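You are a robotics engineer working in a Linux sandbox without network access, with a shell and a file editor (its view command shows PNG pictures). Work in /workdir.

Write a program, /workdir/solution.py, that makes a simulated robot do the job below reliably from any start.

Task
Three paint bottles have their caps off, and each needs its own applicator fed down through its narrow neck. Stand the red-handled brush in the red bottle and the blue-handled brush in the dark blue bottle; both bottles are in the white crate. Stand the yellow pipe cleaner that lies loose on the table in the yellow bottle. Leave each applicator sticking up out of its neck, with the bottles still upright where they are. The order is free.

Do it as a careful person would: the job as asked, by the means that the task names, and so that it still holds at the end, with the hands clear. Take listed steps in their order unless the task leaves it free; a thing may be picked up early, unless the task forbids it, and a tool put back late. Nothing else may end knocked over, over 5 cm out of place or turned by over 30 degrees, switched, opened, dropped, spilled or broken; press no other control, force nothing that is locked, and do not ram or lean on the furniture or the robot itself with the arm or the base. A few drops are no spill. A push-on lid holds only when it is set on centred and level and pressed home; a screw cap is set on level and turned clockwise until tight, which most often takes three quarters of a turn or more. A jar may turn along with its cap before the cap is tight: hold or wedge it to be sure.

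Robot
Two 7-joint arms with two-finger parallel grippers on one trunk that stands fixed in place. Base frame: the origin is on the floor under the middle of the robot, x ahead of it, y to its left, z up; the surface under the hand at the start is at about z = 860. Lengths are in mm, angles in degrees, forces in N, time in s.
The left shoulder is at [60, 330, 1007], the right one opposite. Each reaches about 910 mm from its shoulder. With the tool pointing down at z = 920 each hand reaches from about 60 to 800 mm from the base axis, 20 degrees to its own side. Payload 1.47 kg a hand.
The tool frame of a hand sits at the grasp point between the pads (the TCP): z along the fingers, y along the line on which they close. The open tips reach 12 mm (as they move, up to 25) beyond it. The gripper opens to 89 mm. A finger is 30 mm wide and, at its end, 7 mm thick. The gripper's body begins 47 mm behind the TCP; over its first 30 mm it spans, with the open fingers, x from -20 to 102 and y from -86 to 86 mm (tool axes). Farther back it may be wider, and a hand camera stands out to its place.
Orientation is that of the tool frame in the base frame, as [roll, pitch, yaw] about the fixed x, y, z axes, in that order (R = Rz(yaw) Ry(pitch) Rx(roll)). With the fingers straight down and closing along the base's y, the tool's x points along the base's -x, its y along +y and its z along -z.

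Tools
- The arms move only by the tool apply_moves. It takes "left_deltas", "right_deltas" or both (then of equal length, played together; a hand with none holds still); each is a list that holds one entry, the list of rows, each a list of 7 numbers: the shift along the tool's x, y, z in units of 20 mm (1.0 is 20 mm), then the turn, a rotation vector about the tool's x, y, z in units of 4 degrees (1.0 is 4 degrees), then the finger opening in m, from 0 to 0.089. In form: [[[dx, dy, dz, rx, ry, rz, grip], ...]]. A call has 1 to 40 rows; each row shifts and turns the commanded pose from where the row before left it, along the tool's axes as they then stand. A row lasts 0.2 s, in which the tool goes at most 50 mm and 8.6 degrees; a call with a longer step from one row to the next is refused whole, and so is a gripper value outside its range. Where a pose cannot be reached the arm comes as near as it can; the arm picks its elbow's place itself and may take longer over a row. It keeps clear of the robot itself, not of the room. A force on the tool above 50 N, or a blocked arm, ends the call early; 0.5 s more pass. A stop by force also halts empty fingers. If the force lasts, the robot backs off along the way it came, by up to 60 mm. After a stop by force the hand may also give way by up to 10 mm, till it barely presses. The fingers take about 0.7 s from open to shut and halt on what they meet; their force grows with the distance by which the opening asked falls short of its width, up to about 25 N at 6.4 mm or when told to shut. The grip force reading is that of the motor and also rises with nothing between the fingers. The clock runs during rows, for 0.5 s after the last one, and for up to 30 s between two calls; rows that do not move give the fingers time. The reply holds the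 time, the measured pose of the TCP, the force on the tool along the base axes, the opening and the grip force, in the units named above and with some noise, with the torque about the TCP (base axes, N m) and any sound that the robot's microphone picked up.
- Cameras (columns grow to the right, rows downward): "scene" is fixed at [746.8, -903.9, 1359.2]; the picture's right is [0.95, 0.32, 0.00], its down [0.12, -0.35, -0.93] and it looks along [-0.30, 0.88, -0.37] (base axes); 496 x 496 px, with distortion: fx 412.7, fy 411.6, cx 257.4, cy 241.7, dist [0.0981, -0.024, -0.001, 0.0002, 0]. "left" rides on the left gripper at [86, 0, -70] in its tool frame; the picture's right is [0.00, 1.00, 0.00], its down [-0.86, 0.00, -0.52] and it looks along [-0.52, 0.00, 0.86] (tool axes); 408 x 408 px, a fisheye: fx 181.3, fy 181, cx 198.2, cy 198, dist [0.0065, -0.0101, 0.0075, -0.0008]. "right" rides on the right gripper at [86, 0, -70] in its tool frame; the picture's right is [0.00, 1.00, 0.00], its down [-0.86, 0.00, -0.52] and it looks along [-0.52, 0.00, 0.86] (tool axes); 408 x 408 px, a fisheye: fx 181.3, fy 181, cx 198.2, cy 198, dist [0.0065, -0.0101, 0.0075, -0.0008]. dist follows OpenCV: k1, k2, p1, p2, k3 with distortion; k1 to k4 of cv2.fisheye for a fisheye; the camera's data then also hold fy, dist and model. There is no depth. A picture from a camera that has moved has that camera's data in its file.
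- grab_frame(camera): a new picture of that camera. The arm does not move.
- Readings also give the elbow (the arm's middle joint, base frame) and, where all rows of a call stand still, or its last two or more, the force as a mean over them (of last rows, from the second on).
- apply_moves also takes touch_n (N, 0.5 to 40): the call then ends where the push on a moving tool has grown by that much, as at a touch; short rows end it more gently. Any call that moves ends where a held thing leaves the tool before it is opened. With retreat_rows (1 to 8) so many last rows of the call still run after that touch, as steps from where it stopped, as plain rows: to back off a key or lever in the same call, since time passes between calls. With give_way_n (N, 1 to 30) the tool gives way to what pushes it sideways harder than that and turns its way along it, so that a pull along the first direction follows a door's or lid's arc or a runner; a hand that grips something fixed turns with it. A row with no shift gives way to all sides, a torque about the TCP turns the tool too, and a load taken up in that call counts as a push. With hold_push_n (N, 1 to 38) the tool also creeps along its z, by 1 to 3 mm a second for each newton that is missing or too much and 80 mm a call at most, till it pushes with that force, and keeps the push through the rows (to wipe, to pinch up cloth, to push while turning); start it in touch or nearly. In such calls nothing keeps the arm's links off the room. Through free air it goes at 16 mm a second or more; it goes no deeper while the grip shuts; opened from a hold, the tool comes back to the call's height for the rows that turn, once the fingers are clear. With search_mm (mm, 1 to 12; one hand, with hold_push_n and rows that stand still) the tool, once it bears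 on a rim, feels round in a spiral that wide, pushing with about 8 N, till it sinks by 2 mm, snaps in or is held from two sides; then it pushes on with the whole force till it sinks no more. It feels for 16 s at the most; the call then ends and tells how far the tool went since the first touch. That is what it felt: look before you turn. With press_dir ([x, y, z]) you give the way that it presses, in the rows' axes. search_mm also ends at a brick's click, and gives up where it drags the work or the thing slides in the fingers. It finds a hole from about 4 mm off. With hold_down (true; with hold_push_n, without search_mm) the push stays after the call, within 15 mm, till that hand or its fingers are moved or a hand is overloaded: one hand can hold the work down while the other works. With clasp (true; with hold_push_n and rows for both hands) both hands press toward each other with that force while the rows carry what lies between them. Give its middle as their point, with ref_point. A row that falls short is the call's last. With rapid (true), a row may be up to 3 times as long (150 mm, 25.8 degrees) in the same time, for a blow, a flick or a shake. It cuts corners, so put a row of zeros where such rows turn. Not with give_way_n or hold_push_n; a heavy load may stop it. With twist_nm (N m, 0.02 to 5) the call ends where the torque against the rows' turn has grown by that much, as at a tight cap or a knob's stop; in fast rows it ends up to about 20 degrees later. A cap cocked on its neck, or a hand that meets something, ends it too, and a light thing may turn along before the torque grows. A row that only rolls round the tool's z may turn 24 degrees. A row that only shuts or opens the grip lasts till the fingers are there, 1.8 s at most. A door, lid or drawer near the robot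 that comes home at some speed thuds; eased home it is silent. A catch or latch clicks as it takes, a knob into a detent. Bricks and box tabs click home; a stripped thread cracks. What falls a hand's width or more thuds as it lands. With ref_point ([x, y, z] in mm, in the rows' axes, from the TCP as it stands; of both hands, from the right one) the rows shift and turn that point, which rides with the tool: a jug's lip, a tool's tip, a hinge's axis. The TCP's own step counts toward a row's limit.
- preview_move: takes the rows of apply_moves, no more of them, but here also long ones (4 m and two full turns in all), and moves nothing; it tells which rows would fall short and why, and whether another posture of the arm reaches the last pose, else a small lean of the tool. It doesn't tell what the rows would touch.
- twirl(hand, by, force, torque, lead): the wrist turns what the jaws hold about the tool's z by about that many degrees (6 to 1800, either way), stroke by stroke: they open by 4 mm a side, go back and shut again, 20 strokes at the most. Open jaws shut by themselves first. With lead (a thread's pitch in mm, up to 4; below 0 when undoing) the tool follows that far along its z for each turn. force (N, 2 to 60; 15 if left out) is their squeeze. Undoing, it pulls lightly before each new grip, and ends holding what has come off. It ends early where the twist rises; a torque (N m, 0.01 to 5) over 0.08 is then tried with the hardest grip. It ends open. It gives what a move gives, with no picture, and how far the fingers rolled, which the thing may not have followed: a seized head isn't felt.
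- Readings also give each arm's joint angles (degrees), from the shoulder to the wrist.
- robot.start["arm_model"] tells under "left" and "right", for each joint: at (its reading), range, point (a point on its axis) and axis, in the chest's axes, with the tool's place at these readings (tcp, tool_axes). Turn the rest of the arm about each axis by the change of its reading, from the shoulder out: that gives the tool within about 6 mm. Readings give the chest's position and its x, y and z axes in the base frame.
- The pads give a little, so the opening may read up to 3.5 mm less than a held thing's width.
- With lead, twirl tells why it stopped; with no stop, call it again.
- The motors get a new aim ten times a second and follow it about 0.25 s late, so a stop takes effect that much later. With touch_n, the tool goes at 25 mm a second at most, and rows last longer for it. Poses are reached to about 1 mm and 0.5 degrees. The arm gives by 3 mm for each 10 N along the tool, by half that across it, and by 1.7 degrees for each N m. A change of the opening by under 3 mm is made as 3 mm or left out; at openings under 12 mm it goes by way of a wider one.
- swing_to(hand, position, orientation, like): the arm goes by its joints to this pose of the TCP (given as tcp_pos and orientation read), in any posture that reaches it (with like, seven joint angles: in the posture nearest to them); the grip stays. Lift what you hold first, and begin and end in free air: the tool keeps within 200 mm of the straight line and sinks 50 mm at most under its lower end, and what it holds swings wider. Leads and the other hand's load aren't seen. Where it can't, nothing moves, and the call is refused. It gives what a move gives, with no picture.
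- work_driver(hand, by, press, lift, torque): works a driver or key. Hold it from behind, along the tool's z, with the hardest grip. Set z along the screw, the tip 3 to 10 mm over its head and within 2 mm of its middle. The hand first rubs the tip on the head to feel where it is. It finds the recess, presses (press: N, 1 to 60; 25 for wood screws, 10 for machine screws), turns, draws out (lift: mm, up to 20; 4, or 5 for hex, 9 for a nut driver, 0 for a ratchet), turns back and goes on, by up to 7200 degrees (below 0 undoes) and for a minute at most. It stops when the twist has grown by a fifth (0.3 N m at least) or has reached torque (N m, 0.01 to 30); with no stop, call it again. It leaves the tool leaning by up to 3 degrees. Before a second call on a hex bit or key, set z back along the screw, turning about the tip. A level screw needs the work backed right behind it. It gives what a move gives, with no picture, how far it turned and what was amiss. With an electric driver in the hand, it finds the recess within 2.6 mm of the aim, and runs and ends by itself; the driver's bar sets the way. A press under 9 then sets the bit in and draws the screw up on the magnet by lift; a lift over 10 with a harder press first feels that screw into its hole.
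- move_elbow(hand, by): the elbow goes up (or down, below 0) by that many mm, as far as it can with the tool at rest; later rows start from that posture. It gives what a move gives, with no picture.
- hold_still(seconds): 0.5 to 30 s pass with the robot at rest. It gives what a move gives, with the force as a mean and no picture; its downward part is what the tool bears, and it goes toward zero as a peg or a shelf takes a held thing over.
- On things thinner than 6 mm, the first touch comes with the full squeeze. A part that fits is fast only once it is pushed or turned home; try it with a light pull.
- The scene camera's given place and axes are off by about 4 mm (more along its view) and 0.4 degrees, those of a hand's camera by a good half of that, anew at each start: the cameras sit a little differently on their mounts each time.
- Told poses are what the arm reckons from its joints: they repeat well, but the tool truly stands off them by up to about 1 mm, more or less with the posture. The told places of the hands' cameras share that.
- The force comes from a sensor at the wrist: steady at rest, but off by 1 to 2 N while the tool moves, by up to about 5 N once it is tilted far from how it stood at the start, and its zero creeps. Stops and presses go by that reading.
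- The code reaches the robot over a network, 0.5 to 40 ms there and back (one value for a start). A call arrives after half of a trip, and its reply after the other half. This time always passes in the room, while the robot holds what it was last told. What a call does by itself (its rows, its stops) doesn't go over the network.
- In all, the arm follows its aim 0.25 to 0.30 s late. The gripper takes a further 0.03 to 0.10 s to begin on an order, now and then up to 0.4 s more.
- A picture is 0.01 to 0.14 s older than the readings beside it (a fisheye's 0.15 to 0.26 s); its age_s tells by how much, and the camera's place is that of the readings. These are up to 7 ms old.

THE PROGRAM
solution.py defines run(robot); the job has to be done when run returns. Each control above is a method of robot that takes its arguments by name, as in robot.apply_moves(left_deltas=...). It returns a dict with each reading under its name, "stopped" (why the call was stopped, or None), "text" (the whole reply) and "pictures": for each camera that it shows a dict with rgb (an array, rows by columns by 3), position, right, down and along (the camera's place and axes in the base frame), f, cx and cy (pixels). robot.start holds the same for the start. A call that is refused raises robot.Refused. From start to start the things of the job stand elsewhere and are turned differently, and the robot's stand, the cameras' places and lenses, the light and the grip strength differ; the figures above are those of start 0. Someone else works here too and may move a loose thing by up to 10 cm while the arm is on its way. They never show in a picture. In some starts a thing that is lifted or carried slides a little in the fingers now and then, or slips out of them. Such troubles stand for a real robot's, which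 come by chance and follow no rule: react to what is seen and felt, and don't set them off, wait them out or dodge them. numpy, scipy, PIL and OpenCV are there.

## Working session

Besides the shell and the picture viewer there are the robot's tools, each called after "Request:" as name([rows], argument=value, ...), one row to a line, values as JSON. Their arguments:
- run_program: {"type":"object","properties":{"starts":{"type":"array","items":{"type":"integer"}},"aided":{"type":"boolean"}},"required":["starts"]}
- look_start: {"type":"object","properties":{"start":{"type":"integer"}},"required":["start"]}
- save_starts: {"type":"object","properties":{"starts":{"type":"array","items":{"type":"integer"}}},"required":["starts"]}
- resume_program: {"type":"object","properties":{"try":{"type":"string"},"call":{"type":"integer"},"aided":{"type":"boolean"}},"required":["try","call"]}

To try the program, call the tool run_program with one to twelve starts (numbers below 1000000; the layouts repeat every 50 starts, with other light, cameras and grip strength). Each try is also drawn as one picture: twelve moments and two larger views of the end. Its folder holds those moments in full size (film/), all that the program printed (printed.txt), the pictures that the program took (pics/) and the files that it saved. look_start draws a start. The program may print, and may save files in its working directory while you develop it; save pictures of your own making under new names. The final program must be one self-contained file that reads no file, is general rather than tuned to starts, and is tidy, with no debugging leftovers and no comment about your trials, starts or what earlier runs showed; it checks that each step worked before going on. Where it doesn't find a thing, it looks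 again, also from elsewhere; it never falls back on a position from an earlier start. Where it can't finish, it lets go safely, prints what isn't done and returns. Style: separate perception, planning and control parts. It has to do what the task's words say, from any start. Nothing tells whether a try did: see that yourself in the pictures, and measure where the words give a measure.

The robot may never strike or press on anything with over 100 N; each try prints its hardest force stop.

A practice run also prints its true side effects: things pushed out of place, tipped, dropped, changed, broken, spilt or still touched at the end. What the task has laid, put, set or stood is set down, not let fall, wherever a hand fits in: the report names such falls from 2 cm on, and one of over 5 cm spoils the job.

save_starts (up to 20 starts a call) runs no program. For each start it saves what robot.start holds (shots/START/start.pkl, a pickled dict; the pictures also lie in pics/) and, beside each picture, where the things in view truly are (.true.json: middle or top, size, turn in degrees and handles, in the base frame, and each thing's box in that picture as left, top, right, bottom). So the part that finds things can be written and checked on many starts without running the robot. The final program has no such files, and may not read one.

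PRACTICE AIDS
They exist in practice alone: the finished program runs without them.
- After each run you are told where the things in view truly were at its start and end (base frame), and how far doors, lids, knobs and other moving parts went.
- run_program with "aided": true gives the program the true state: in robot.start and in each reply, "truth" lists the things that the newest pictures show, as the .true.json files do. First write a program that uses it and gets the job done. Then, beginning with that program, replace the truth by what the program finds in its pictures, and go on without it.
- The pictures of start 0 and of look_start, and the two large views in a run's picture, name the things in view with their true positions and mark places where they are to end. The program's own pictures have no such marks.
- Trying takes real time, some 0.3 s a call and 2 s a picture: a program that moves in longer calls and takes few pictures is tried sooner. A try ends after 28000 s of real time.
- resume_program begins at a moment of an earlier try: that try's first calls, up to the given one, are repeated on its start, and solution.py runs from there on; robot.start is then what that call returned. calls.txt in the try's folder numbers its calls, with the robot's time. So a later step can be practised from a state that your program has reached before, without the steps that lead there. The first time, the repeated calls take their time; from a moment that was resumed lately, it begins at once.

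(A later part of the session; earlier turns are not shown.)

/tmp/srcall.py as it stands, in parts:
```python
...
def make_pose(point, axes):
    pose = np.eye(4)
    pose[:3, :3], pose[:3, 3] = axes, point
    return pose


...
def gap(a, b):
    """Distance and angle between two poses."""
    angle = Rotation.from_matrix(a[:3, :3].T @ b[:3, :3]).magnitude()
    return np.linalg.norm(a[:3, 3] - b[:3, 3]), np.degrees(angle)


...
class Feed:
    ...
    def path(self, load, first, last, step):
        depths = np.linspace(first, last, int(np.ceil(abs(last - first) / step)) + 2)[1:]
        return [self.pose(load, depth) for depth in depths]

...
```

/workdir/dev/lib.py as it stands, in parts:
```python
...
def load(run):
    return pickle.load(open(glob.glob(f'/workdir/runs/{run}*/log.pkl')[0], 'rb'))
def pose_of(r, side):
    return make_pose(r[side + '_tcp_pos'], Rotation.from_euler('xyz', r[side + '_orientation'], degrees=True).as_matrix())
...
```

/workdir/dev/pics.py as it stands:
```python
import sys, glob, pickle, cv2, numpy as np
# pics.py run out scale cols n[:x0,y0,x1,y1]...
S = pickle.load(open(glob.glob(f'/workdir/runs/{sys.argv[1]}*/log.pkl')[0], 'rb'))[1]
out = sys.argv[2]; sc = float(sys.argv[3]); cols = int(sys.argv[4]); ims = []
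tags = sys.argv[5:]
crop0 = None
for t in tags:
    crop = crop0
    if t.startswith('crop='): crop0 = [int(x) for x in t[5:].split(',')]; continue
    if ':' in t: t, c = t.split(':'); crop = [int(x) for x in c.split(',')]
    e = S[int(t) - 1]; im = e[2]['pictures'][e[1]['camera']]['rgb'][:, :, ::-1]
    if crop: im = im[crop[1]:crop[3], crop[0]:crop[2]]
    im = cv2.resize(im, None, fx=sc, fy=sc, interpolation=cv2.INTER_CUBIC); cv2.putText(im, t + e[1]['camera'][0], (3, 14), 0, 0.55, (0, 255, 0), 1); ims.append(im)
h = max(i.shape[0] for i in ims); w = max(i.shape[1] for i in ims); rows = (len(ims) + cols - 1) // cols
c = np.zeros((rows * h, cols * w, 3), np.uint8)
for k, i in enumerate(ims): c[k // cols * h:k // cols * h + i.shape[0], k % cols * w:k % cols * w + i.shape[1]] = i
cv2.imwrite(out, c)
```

View /workdir/runs/008_start2/film.png

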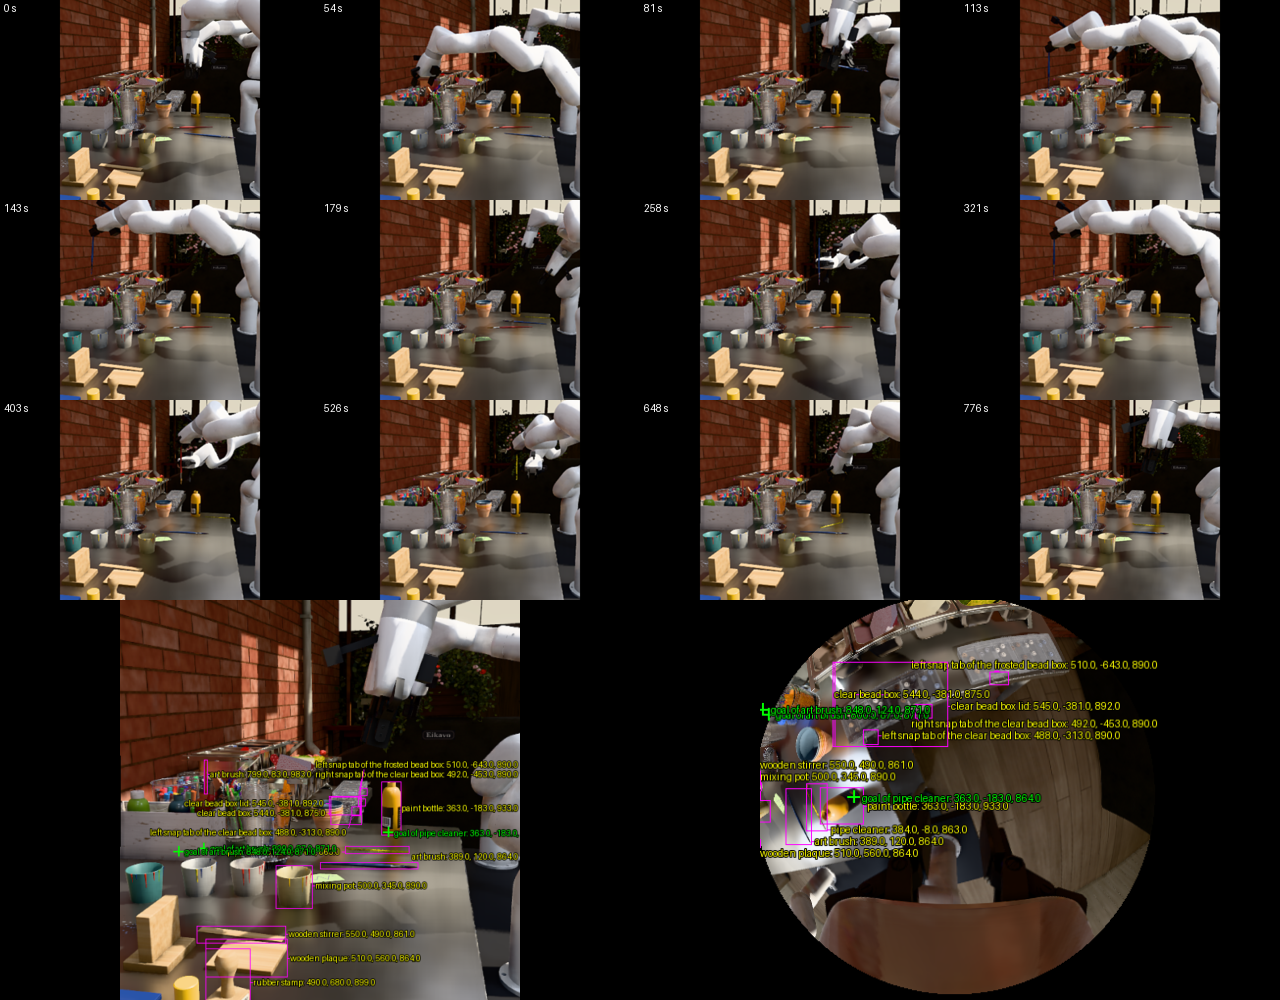

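```bash
cd /workdir && sed -n 225,390p runs/008_start2/printed.txt | sed 's/persist\/<lambda>\/stand\///' | cut -c1-200 | grep -v "park/travel\|survey"; python3 dev/pics.py 008 v/a.png 1.5 2 44 48 60 64
```

```text
  #219 359s apply persist/let_go/lay_down/feel l [472.0, 120.0, 889.3] q [21, 25, 0, 95, 10, 86, 18] F [-0.2, -0.1, 0.2] w 5.2 stopped in row 13 (left hand): the force on the tool changed by as much a
  #220 360s apply persist/let_go/lay_down/open l [472.1, 120.0, 889.4] q [21, 25, 0, 95, 10, 87, 18] F [0.2, -0.1, 0.2] w 30.0 
  #221 362s apply persist/let_go/lay_down/line l [472.7, 120.1, 1083.8] q [20, 23, 0, 66, 11, 117, 24] F [0.4, 0.0, -0.6] w 30.0 
  #222 364s apply measure_neck/open l [472.4, 120.1, 1084.4] q [20, 23, 0, 66, 11, 117, 24] F [0.0, -0.4, -0.1] w 88.8 
  #223 365s swing measure_neck/travel/swing l [612.8, 95.5, 1116.6] q [19, 29, 1, 52, 5, 96, 8] F [0.2, 0.2, 0.7] w 88.8 
  #224 367s swing measure_neck/travel/swing l [730.4, 77.3, 1091.3] q [18, 26, 2, 73, 0, 50, -9] F [0.6, 0.2, 0.6] w 88.8 
  #225 pic left measure_neck/look
  #226 368s swing measure_neck/travel/swing l [750.0, 137.9, 1090.5] q [15, 26, 0, 73, 0, 50, 10] F [0.2, 0.0, 0.5] w 88.8 
  #227 pic left measure_neck/look
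  #228 369s swing measure_neck/travel/swing l [760.1, 101.1, 1090.3] q [16, 31, 2, 65, -2, 53, 0] F [0.3, 0.3, 0.5] w 88.8 
  #229 pic left measure_neck/look
  #231 374s apply pick_up/pinch/open r [329.7, -469.8, 1200.3] q [-27, -40, 0, 117, 1, 88, -8] F [0.0, -0.2, 0.1] w 88.8 
  #232 377s swing pick_up/pinch/travel/swing r [376.5, 38.8, 1084.8] q [43, 1, 5, 95, 0, 82, 31] F [-0.1, -0.1, 0.2] w 88.8 
  #233 pic right pick_up/pinch/look
  #234 382s apply pick_up/pinch/open r [376.4, 39.5, 1084.5] q [43, 1, 5, 95, 0, 82, 31] F [-0.1, -0.1, 0.2] w 23.6 
  #235 384s apply pick_up/pinch/line r [376.6, 39.7, 916.0] q [42, 6, 6, 117, 0, 55, 31] F [-0.5, 0.1, 0.4] w 23.6 
  #236 pic right pick_up/pinch/look
  #237 385s apply pick_up/pinch/settle/line r [376.5, 38.4, 898.7] q [42, 7, 6, 119, -1, 52, 31] F [-0.1, 0.0, 0.5] w 23.6 
  #238 388s apply pick_up/pinch/feel r [376.7, 39.0, 885.3] q [42, 8, 6, 120, -1, 50, 32] F [0.3, -0.1, 0.6] w 23.6 stopped in row 10 (right hand): the force on the tool changed by as much as was aske
  #239 389s apply pick_up/pinch/grip r [376.6, 39.0, 885.5] q [42, 8, 6, 121, -1, 50, 32] F [0.1, 0.1, 0.7] w 9.2 
  #240 391s apply pick_up/pinch/line r [377.5, 38.8, 1084.7] q [41, 1, 7, 95, 0, 82, 30] F [0.3, -0.1, 0.1] w 9.2 
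  #241 393s swing hand_over/offer/travel/swing r [333.7, 57.2, 1167.9] q [29, -12, 4, 110, 50, 78, 51] F [0.5, -0.5, 0.1] w 9.2 
  #242 394s swing hand_over/offer/travel/swing r [425.6, -21.3, 1170.1] q [19, -25, 0, 142, 104, 61, 59] F [1.1, -0.4, 0.4] w 9.2 
  #243 397s swing hand_over/offer/travel/swing l [316.9, 29.0, 1204.4] q [50, -54, -1, 151, 7, 21, -25] F [0.8, 0.2, -0.2] w 88.8 
  #244 pic left hand_over/offer/measure_load/look
  #245 398s apply hand_over/offer/measure_load/settle/line r [419.6, -46.5, 1169.7] q [18, -28, -3, 144, 100, 64, 61] F [1.3, -0.4, 0.7] w 9.2 
  #246 pic left hand_over/offer/measure_load/look
  #247 400s apply hand_over/open l [317.3, 29.3, 1204.3] q [50, -54, -1, 151, 7, 21, -25] F [0.9, 0.6, -0.6] w 36.4 
  #248 401s swing hand_over/travel/swing l [378.8, 28.6, 1293.7] q [41, -41, 0, 129, 11, 31, -11] F [0.6, 0.4, -0.2] w 36.4 
  #249 402s apply hand_over/line l [404.3, -0.8, 1271.7] q [42, -34, 0, 129, 11, 24, -11] F [0.8, 0.5, -0.4] w 36.4 
  #250 403s apply hand_over/settle/line l [418.7, -18.1, 1260.4] q [43, -30, 0, 128, 12, 21, -11] F [0.6, 0.6, -0.2] w 36.4 
  #251 404s apply hand_over/settle/line l [419.2, -17.0, 1259.0] q [42, -30, 0, 128, 11, 21, -12] F [0.8, 0.5, 0.0] w 36.4 
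  #252 405s apply hand_over/settle/line l [419.2, -18.2, 1260.4] q [43, -30, 0, 128, 12, 21, -11] F [0.8, 0.5, -0.2] w 36.4 
  #253 406s apply hand_over/grip l [419.5, -17.7, 1260.2] q [43, -30, 0, 128, 12, 21, -11] F [1.9, 1.1, 0.2] w 5.2 
  #254 407s apply hand_over/open r [419.5, -46.5, 1169.8] q [18, -28, -3, 144, 100, 64, 61] F [1.0, -0.5, 0.5] w 35.6 
  #255 408s apply hand_over/line r [399.4, -134.4, 1170.7] q [11, -36, -14, 149, 87, 74, 65] F [1.4, -0.3, 0.3] w 35.6 
  #257 413s swing feed/aim/travel/swing l [768.9, 96.8, 1254.1] q [18, 19, 0, 76, 0, 24, 0] F [0.9, 0.6, 0.1] w 5.2 
  #258 416s swing feed/aim/watch_feed/travel/swing r [762.1, -35.0, 1088.7] q [11, 37, 0, 66, 65, 57, -88] F [0.2, -0.1, 0.6] w 35.6 
  #259 pic right feed/aim/measure_load/look
  #260 417s apply feed/aim/measure_load/settle/line l [794.5, 88.4, 1253.5] q [17, 26, 0, 66, 0, 27, 0] F [0.3, -0.3, 0.3] w 5.2 
  #261 419s apply feed/aim/measure_load/settle/line l [795.1, 89.3, 1253.0] q [17, 26, 0, 65, 0, 28, 0] F [0.8, 0.4, 0.2] w 5.2 
  #262 420s apply feed/aim/measure_load/settle/line l [794.2, 89.2, 1253.5] q [17, 25, 0, 66, 0, 27, 0] F [0.8, 0.6, 0.2] w 5.2 
  #263 pic right feed/aim/measure_load/look
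  #264 421s apply feed/aim/settle/line l [791.5, 90.3, 1255.0] q [17, 24, 0, 68, 0, 25, 0] F [0.6, 0.4, 0.1] w 5.2 
  #265 423s apply feed/aim/settle/line l [791.9, 89.5, 1255.7] q [18, 25, 0, 67, 0, 26, 0] F [0.7, 0.6, 0.0] w 5.2 
  #266 423s apply feed/aim/settle/line l [792.7, 90.6, 1255.8] q [17, 25, 0, 67, 0, 26, 0] F [0.8, 0.7, 0.3] w 5.2 
  #267 425s apply feed/line l [792.4, 88.7, 1220.0] q [17, 24, 0, 75, 0, 18, 0] F [0.9, 0.5, 0.1] w 5.2 
  #268 426s apply feed/settle/line l [792.1, 89.9, 1220.3] q [17, 24, 0, 75, 0, 19, 0] F [1.3, 0.6, 0.2] w 5.2 
  #269 430s apply feed/feel l [791.3, 89.9, 1174.3] q [18, 23, 0, 83, 0, 11, 1] F [0.9, 0.8, 0.0] w 5.2 
  #270 pic right feed/look
  #271 438s apply feed/feel l [792.9, 89.8, 1065.6] q [17, 29, 0, 93, 0, -3, 0] F [1.2, 0.4, 1.0] w 5.2 stopped in row 37 (left hand): the force on the tool changed by as much as was asked; the 
  #272 440s apply feed/line l [792.7, 89.8, 1067.4] q [17, 28, 0, 93, 0, -3, 0] F [1.1, 0.3, 0.0] w 5.2 
  #273 441s apply feed/open l [792.7, 90.0, 1067.7] q [17, 28, 0, 93, 0, -3, 0] F [1.0, 0.4, 0.5] w 55.5 
  #274 442s apply feed/line l [717.7, 114.5, 1110.2] q [16, 11, 1, 111, 0, -3, 0] F [1.1, 0.4, -0.2] w 55.5 
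  #275 pic right feed/look
  #277 446s apply measure_neck/open l [717.6, 114.5, 1110.9] q [16, 11, 1, 111, 0, -3, 0] F [0.8, 0.7, 0.1] w 88.8 
  #278 448s swing measure_neck/travel/swing l [289.2, -146.5, 1083.4] q [62, -11, 1, 122, 0, 39, 0] F [0.4, 0.3, 0.2] w 88.8 
  #279 pic left measure_neck/look
  #280 449s swing measure_neck/travel/swing l [356.6, -110.3, 1083.8] q [56, -11, 0, 121, -1, 39, 11] F [0.6, -0.1, 0.1] w 88.8 
  #281 pic left measure_neck/look
  #282 450s swing measure_neck/travel/swing l [339.6, -143.2, 1083.7] q [58, -7, 0, 118, 0, 39, 0] F [0.4, 0.8, 0.0] w 88.8 
  #283 pic left measure_neck/look
  #286 456s apply pick_up/pinch/open r [329.9, -469.9, 1200.2] q [-28, -40, 0, 116, 2, 88, -8] F [0.0, 0.1, 0.3] w 88.8 
  #287 460s swing pick_up/pinch/travel/swing r [241.5, -173.3, 1084.9] q [43, -46, -1, 135, -1, 91, -137] F [0.2, 0.1, 0.3] w 88.8 
  #288 pic right pick_up/pinch/look
  #289 461s apply pick_up/pinch/open r [241.7, -173.4, 1085.0] q [43, -46, -1, 135, -1, 91, -137] F [0.2, 0.2, 0.2] w 23.6 
  #290 463s apply pick_up/pinch/line r [242.7, -173.9, 915.2] q [42, -46, -2, 163, -1, 63, -137] F [-0.2, -0.2, 0.7] w 23.6 
  #291 pic right pick_up/pinch/look
  #292 464s apply pick_up/pinch/settle/line r [242.2, -174.8, 899.2] q [43, -45, -2, 165, -2, 59, -138] F [-0.1, -0.1, 0.2] w 23.6 
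  #293 465s apply pick_up/pinch/settle/line r [242.2, -174.9, 899.2] q [43, -45, -2, 165, -2, 59, -138] F [-0.1, -0.1, 0.3] w 23.6 
  #294 466s apply pick_up/pinch/settle/line r [242.0, -174.6, 899.1] q [43, -45, -2, 165, -2, 60, -138] F [0.2, -0.2, 0.4] w 23.6 
  #295 468s apply pick_up/pinch/feel r [242.1, -174.8, 885.2] q [43, -44, -2, 167, -2, 57, -138] F [0.0, 0.0, 0.5] w 23.6 stopped in row 9 (right hand): the force on the tool changed by as much as was
  #296 470s apply pick_up/pinch/grip r [242.1, -174.8, 885.3] q [43, -44, -2, 167, -2, 57, -138] F [0.1, 0.0, 0.3] w 2.4 
  #297 472s apply pick_up/pinch/line r [241.3, -174.3, 1085.2] q [44, -46, -2, 135, -1, 91, -137] F [-0.4, -0.2, 0.5] w 2.4 
  #298 473s swing hand_over/offer/travel/swing r [241.0, -174.2, 1144.2] q [45, -42, -2, 123, -1, 99, -137] F [0.4, -0.3, 0.4] w 2.4 
  #299 476s swing hand_over/offer/travel/swing r [430.3, -22.7, 1136.8] q [14, -13, -3, 136, 96, 80, -124] F [1.4, -0.5, 0.8] w 2.4 
  #300 480s swing hand_over/offer/travel/swing l [303.0, 3.1, 1128.2] q [76, -33, 2, 140, -64, 66, 94] F [0.9, 0.8, 0.3] w 88.8 
  #301 pic left hand_over/offer/measure_load/look
  #302 481s apply hand_over/offer/measure_load/settle/line r [430.2, -49.2, 1136.6] q [12, -14, -5, 137, 92, 83, -123] F [1.2, -0.5, 0.3] w 2.4 
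  #303 pic left hand_over/offer/measure_load/look
  #304 482s apply hand_over/open l [302.9, 3.0, 1128.3] q [76, -33, 2, 140, -64, 66, 94] F [0.9, 1.0, 0.3] w 36.0 
  #305 487s swing hand_over/travel/swing l [359.5, 114.5, 1323.2] q [11, -29, -7, 107, 56, 92, -78] F [0.6, 0.4, -1.1] w 36.0 
  #306 488s swing hand_over/travel/swing l [430.8, 44.0, 1263.3] q [14, -17, -1, 107, 59, 78, -83] F [0.8, 0.4, -0.7] w 36.0 
  #307 pic left hand_over/look
  #308 489s swing hand_over/travel/swing l [450.4, 41.6, 1266.2] q [14, -2, -5, 90, 59, 96, -91] F [1.0, 0.4, -1.0] w 36.0 
  #309 490s apply hand_over/line l [438.8, 3.5, 1244.3] q [17, -3, -1, 95, 60, 89, -92] F [0.7, 0.5, -1.2] w 36.0 
  #310 491s apply hand_over/settle/line l [433.1, -18.0, 1231.0] q [18, -3, 0, 97, 60, 85, -92] F [0.7, 0.4, -1.1] w 36.0 
  #311 492s apply hand_over/settle/line l [433.1, -16.6, 1232.4] q [18, -3, 0, 97, 60, 86, -92] F [0.8, 0.3, -1.1] w 36.0 
  #312 493s apply hand_over/settle/line l [432.7, -18.3, 1230.8] q [18, -4, 0, 98, 60, 85, -92] F [0.4, 0.1, -1.2] w 36.0 
  #313 494s apply hand_over/grip l [432.6, -18.5, 1230.9] q [19, -4, 0, 98, 60, 84, -92] F [0.2, 0.2, -1.2] w 2.8 
  #314 495s apply hand_over/open r [430.4, -48.9, 1136.6] q [12, -13, -5, 137, 93, 83, -124] F [1.0, -0.7, 0.5] w 36.0 
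  #315 496s apply hand_over/line r [430.5, -139.2, 1136.1] q [5, -13, -14, 137, 82, 95, -123] F [0.9, -0.3, 0.2] w 36.0 
  #317 501s swing feed/aim/travel/swing l [434.2, -17.3, 1290.0] q [18, -1, 0, 86, 60, 90, -84] F [0.6, 0.3, -1.1] w 4.4 
  #318 503s swing feed/aim/travel/swing l [437.1, -64.2, 1218.9] q [37, -9, 0, 100, 27, 57, -42] F [0.5, 0.9, -0.1] w 4.8 
  #319 504s swing feed/aim/travel/swing l [346.0, -154.9, 1273.3] q [58, -17, 1, 115, 0, 22, -1] F [0.6, 0.8, -0.1] w 4.8 
  #320 505s swing feed/aim/travel/swing l [347.2, -154.8, 1213.2] q [58, -17, 1, 125, 1, 12, -1] F [0.9, 0.9, -0.2] w 4.8 
  #321 509s swing feed/aim/watch_feed/travel/swing r [296.6, -375.4, 1159.1] q [-35, -36, -1, 119, 24, 109, -64] F [0.1, -0.1, 0.5] w 36.0 
  #322 511s swing feed/aim/watch_feed/travel/swing r [279.6, -286.2, 1087.6] q [-40, -38, -3, 145, 46, 113, -125] F [0.7, -0.3, 0.6] w 36.0 
  #323 pic right feed/aim/measure_load/look
  #324 512s apply feed/aim/measure_load/settle/line l [358.3, -177.3, 1212.7] q [57, -12, 2, 120, 1, 11, -1] F [0.8, 0.7, -0.3] w 5.2 
  #325 513s apply feed/aim/measure_load/settle/line l [359.7, -178.1, 1213.5] q [57, -12, 1, 120, 1, 12, -1] F [1.1, 0.6, -0.6] w 5.2 
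  #326 pic right feed/aim/measure_load/look
  #329 518s swing feed/aim/travel/swing l [346.7, -155.7, 1230.7] q [58, -17, 1, 123, 2, 12, -2] F [0.6, 0.9, -0.2] w 5.2 
  #330 521s swing feed/aim/watch_feed/travel/swing r [296.0, -375.9, 1158.6] q [-35, -36, -1, 119, 24, 109, -64] F [-0.1, -0.1, 0.7] w 36.0 
  #331 523s swing feed/aim/watch_feed/travel/swing r [279.4, -286.1, 1087.1] q [-41, -39, -3, 145, 46, 113, -126] F [0.7, -0.7, 1.0] w 36.0 
  #332 pic right feed/aim/measure_load/look
  #333 525s apply feed/aim/measure_load/settle/line l [359.7, -179.2, 1230.7] q [57, -12, 1, 119, 2, 12, -1] F [1.0, 1.0, -0.2] w 5.6 
  #334 pic right feed/aim/measure_load/look
  #335 526s apply feed/aim/settle/line l [358.8, -175.4, 1229.5] q [56, -13, 2, 120, 0, 10, 0] F [1.1, 1.0, -0.5] w 5.6 
  #336 526s apply feed/aim/settle/line l [357.3, -175.9, 1229.6] q [57, -13, 1, 120, 1, 10, -1] F [1.1, 0.8, -0.5] w 5.6 
  #337 527s apply feed/aim/settle/line l [358.4, -175.5, 1229.6] q [57, -13, 1, 120, 2, 10, -1] F [1.0, 0.8, -0.5] w 5.6 
  #338 529s apply feed/line l [358.5, -176.5, 1194.4] q [57, -12, 1, 125, 2, 4, -2] F [1.0, 1.1, -0.6] w 5.6 
  #339 533s apply feed/feel l [357.4, -176.3, 1152.5] q [56, -10, 3, 130, 1, -2, 0] F [0.6, 1.2, 0.4] w 5.6 stopped in row 16 (left hand): the force on the tool changed by as much as was asked; the 
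Setback: the pipe cleaner met something at the neck.
  #340 536s apply get_clear/line l [358.5, -176.4, 1227.9] q [56, -13, 3, 120, 1, 10, 0] F [0.9, 0.7, -0.3] w 6.0 
  #343 541s swing feed/aim/travel/swing l [345.5, -153.3, 1229.0] q [56, -18, 2, 125, 2, 10, -2] F [0.8, 0.7, -0.4] w 6.0 
  #344 544s swing feed/aim/watch_feed/travel/swing r [295.3, -376.0, 1159.0] q [-35, -36, -1, 119, 24, 109, -64] F [0.2, -0.2, 0.3] w 36.0 
  #345 547s swing feed/aim/watch_feed/travel/swing r [280.0, -286.4, 1086.7] q [-41, -39, -3, 145, 46, 113, -125] F [0.5, -0.2, 0.7] w 36.0 
  #346 pic right feed/aim/measure_load/look
  #347 548s apply feed/aim/measure_load/settle/line l [357.5, -176.2, 1229.4] q [56, -13, 3, 120, 2, 10, -1] F [0.7, 0.9, -0.4] w 6.0 
  #348 549s apply feed/aim/measure_load/settle/line l [358.2, -176.4, 1229.2] q [56, -13, 2, 120, 3, 10, -2] F [0.8, 0.5, -0.5] w 6.0 
  #349 550s apply feed/aim/measure_load/settle/line l [358.9, -175.1, 1230.3] q [56, -13, 2, 120, 3, 10, -3] F [0.9, 0.8, -0.5] w 6.0 
  #350 pic right feed/aim/measure_load/look
  #351 552s apply feed/aim/settle/line l [359.6, -178.4, 1230.8] q [55, -12, 4, 119, 1, 11, 0] F [1.1, 0.8, -0.5] w 6.0 
  #352 552s apply feed/aim/settle/line l [358.4, -178.7, 1230.1] q [56, -12, 3, 119, 2, 12, -2] F [1.0, 0.7, -0.4] w 6.0 
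  #353 553s apply feed/aim/settle/line l [360.6, -178.0, 1229.8] q [55, -12, 3, 119, 2, 12, -1] F [0.8, 0.9, -0.6] w 6.0 
  #354 554s apply feed/line l [359.3, -178.0, 1195.2] q [56, -12, 2, 124, 4, 6, -3] F [0.8, 0.8, -0.5] w 6.0 
  #355 555s apply feed/settle/line l [359.3, -179.3, 1194.4] q [55, -11, 3, 124, 2, 6, -2] F [1.1, 0.6, -0.3] w 6.0 
  #356 556s apply feed/settle/line l [360.1, -178.1, 1195.4] q [55, -12, 3, 124, 2, 6, -1] F [0.8, 0.7, -0.4] w 6.0 
  #357 556s apply feed/settle/line l [359.7, -178.5, 1194.5] q [56, -12, 2, 124, 4, 6, -3] F [0.7, 1.0, -0.6] w 6.0 
  #358 560s apply feed/feel l [359.1, -176.7, 1152.7] q [57, -10, 2, 129, 4, -1, -4] F [1.1, 0.6, 0.3] w 6.4 stopped in row 16 (left hand): the force on the tool changed by as much as was asked; the 
Setback: the pipe cleaner met something at the neck.
  #359 562s apply get_clear/line l [359.4, -177.0, 1228.4] q [55, -13, 3, 119, 3, 11, -3] F [0.9, 0.7, -0.5] w 6.4 
  #362 567s swing feed/aim/travel/swing l [347.3, -156.2, 1229.9] q [58, -17, 0, 123, 1, 12, -1] F [0.7, 0.5, -0.3] w 6.8 
  #363 570s swing feed/aim/watch_feed/travel/swing r [295.9, -375.7, 1159.3] q [-35, -36, -1, 119, 24, 109, -64] F [0.1, 0.0, 0.5] w 36.0 
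  #364 572s swing feed/aim/watch_feed/travel/swing r [279.9, -286.2, 1087.4] q [-41, -39, -3, 146, 46, 113, -125] F [1.1, -0.4, 0.4] w 36.0 
  #365 pic right feed/aim/measure_load/look
  #366 574s apply feed/aim/measure_load/settle/line l [359.7, -178.3, 1229.8] q [57, -12, 1, 119, 0, 11, 0] F [1.1, 1.4, -0.5] w 6.8 
  #367 574s apply feed/aim/measure_load/settle/line l [360.1, -178.2, 1229.8] q [58, -12, 1, 119, 1, 12, -1] F [1.2, 0.8, -0.3] w 6.8 
  #368 pic right feed/aim/measure_load/look
  #369 575s apply feed/aim/settle/line l [358.6, -176.9, 1232.1] q [58, -13, 1, 119, 1, 11, -1] F [0.9, 0.7, -0.5] w 6.8 
  #370 576s apply feed/aim/settle/line l [359.3, -178.3, 1231.9] q [57, -12, 2, 119, 0, 11, 0] F [1.0, 0.8, -0.7] w 6.8 
  #371 577s apply feed/aim/settle/line l [359.1, -178.4, 1232.0] q [57, -12, 1, 119, 0, 11, 0] F [1.1, 0.9, -0.4] w 6.8 
  #372 578s apply feed/line l [359.9, -177.4, 1197.6] q [58, -12, 0, 124, 2, 6, -2] F [0.9, 0.9, 0.0] w 6.8 
  #373 579s apply feed/settle/line l [358.9, -177.7, 1195.9] q [58, -12, 1, 124, 2, 6, -1] F [1.2, 0.9, -0.1] w 6.8 
  #374 579s apply feed/settle/line l [360.5, -178.6, 1197.2] q [57, -11, 1, 123, 1, 6, -1] F [1.4, 0.8, -0.5] w 6.8 
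  #375 580s apply feed/settle/line l [359.2, -177.4, 1197.7] q [57, -12, 2, 124, 0, 6, 0] F [1.3, 0.9, -0.3] w 6.8 
  #376 584s apply feed/feel l [358.3, -177.7, 1151.7] q [59, -10, 0, 130, 3, -1, -2] F [0.8, 0.9, -0.4] w 6.8 
  #377 pic right feed/look
  #378 585s apply feed/feel l [359.0, -177.4, 1150.9] q [59, -10, 0, 130, 3, -1, -3] F [0.9, 1.0, -0.5] w 6.8 stopped in row 3 (left hand): the force on the tool changed by as much as was asked; the c
Setback: the pipe cleaner found no floor where it should, at a depth of 31 mm.
  #379 588s apply persist/let_go/get_clear/line l [359.6, -177.8, 1229.7] q [56, -12, 3, 119, 1, 11, -1] F [1.1, 1.0, -0.6] w 7.2 
```

View /workdir/v/a.png

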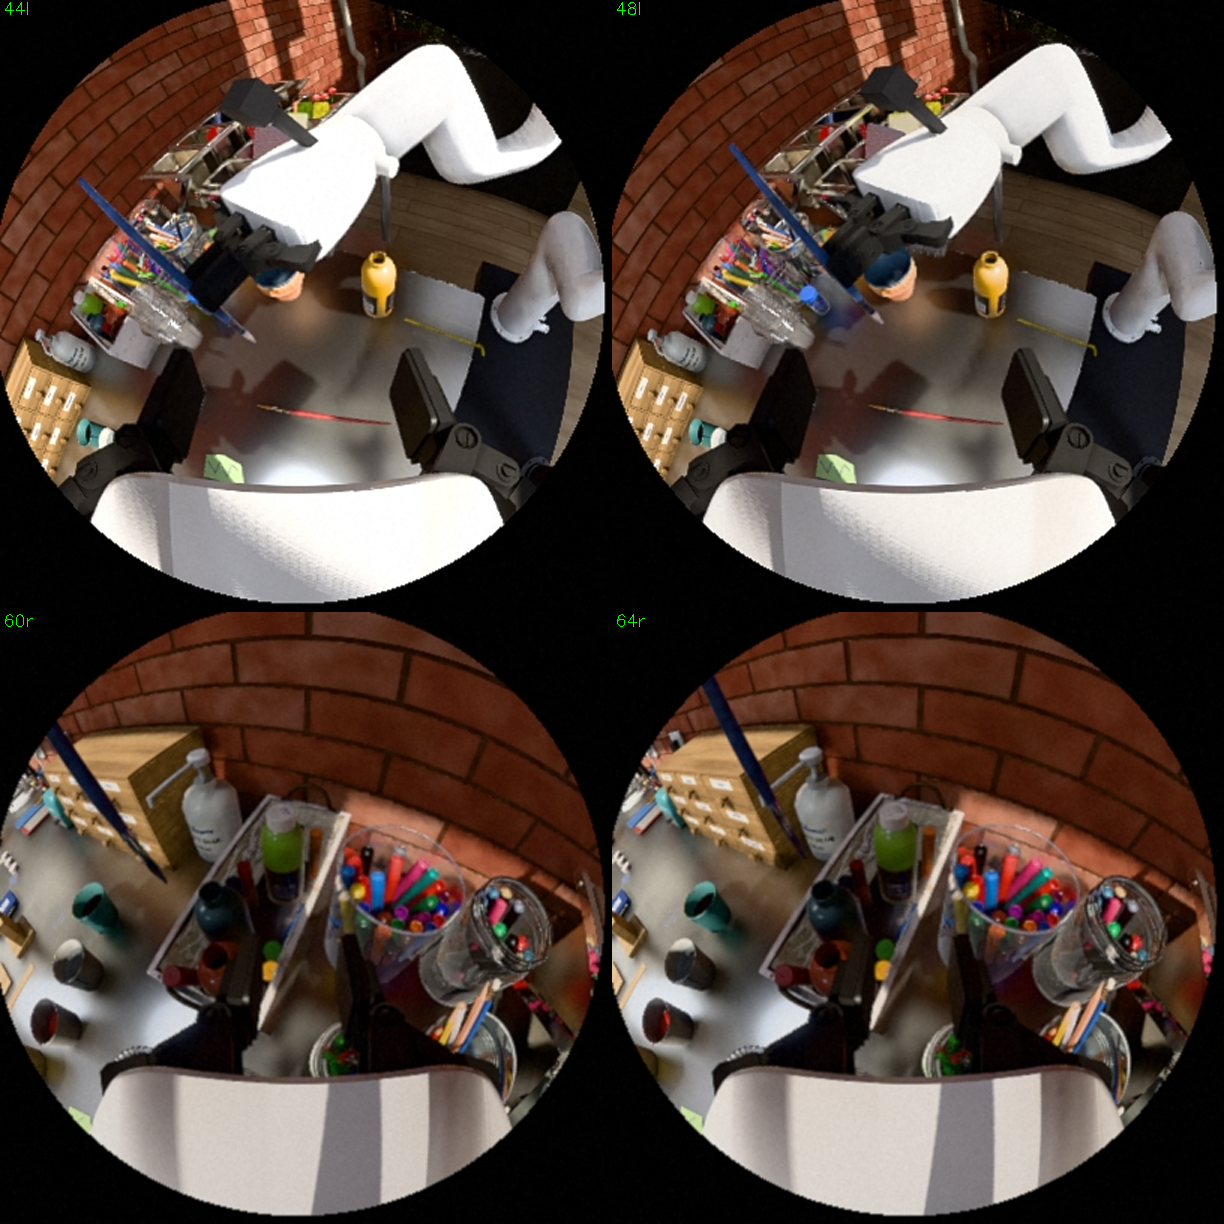

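```bash
cd /workdir && python3 dev/pics.py 008 v/a.png 1.3 3 291 301 307 323 334 377; cat > /tmp/t1.py <<'E'
import sys; sys.path.insert(0,'/workdir/dev')
from lib import *
start, log = load('008')
last = dict(start); cmd = {h: pose_of(start,h) for h in ('left','right')}
ea, eb, es = [], [], []
for name,k,r,who in log:
    if not isinstance(r, dict) or name=='grab_frame': continue
    if name=='swing_to':
        h=k['hand']; cmd[h]=make_pose(k['position'], Rotation.from_euler('xyz',k['orientation'],degrees=True).as_matrix()); es.append(gap(cmd[h],pose_of(r,h)))
    else:
        h='left' if 'left_deltas' in k else 'right'; D=np.eye(4)
        for row in k[h+'_deltas'][0]: D=D@make_pose(np.array(row[:3])*20, Rotation.from_rotvec(np.array(row[3:6])*4,degrees=True).as_matrix())
        a=pose_of(last,h)@D; b=cmd[h]@D
        if r['stopped']: cmd[h]=pose_of(r,h)
        else:
            ea.append(gap(a,pose_of(r,h))+(np.linalg.norm(D[:3,3]),)); eb.append(gap(b,pose_of(r,h))); cmd[h]=b
    last=r
ea=np.array(ea); eb=np.array(eb); np.set_printoptions(precision=2)
print('swing', np.mean(es,0))
for lo,hi in ((0,.01),(.01,3),(3,20),(20,500)):
    m=(ea[:,2]>=lo)&(ea[:,2]<hi); print(lo,hi,m.sum(),'from measured',ea[m,:2].mean(0),ea[m,:2].max(0),'from commanded',eb[m].mean(0))
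E
python3 /tmp/t1.py
```

```text
swing [0.87 0.22]
0 0.01 38 from measured [0.34 0.11] [1.91 0.53] from commanded [0.52 0.18]
0.01 3 67 from measured [0.88 0.31] [3.7  0.58] from commanded [0.69 0.25]
3 20 10 from measured [0.67 0.31] [1.18 0.61] from commanded [0.6  0.25]
20 500 75 from measured [0.89 0.24] [1.73 0.59] from commanded [0.76 0.21]
```

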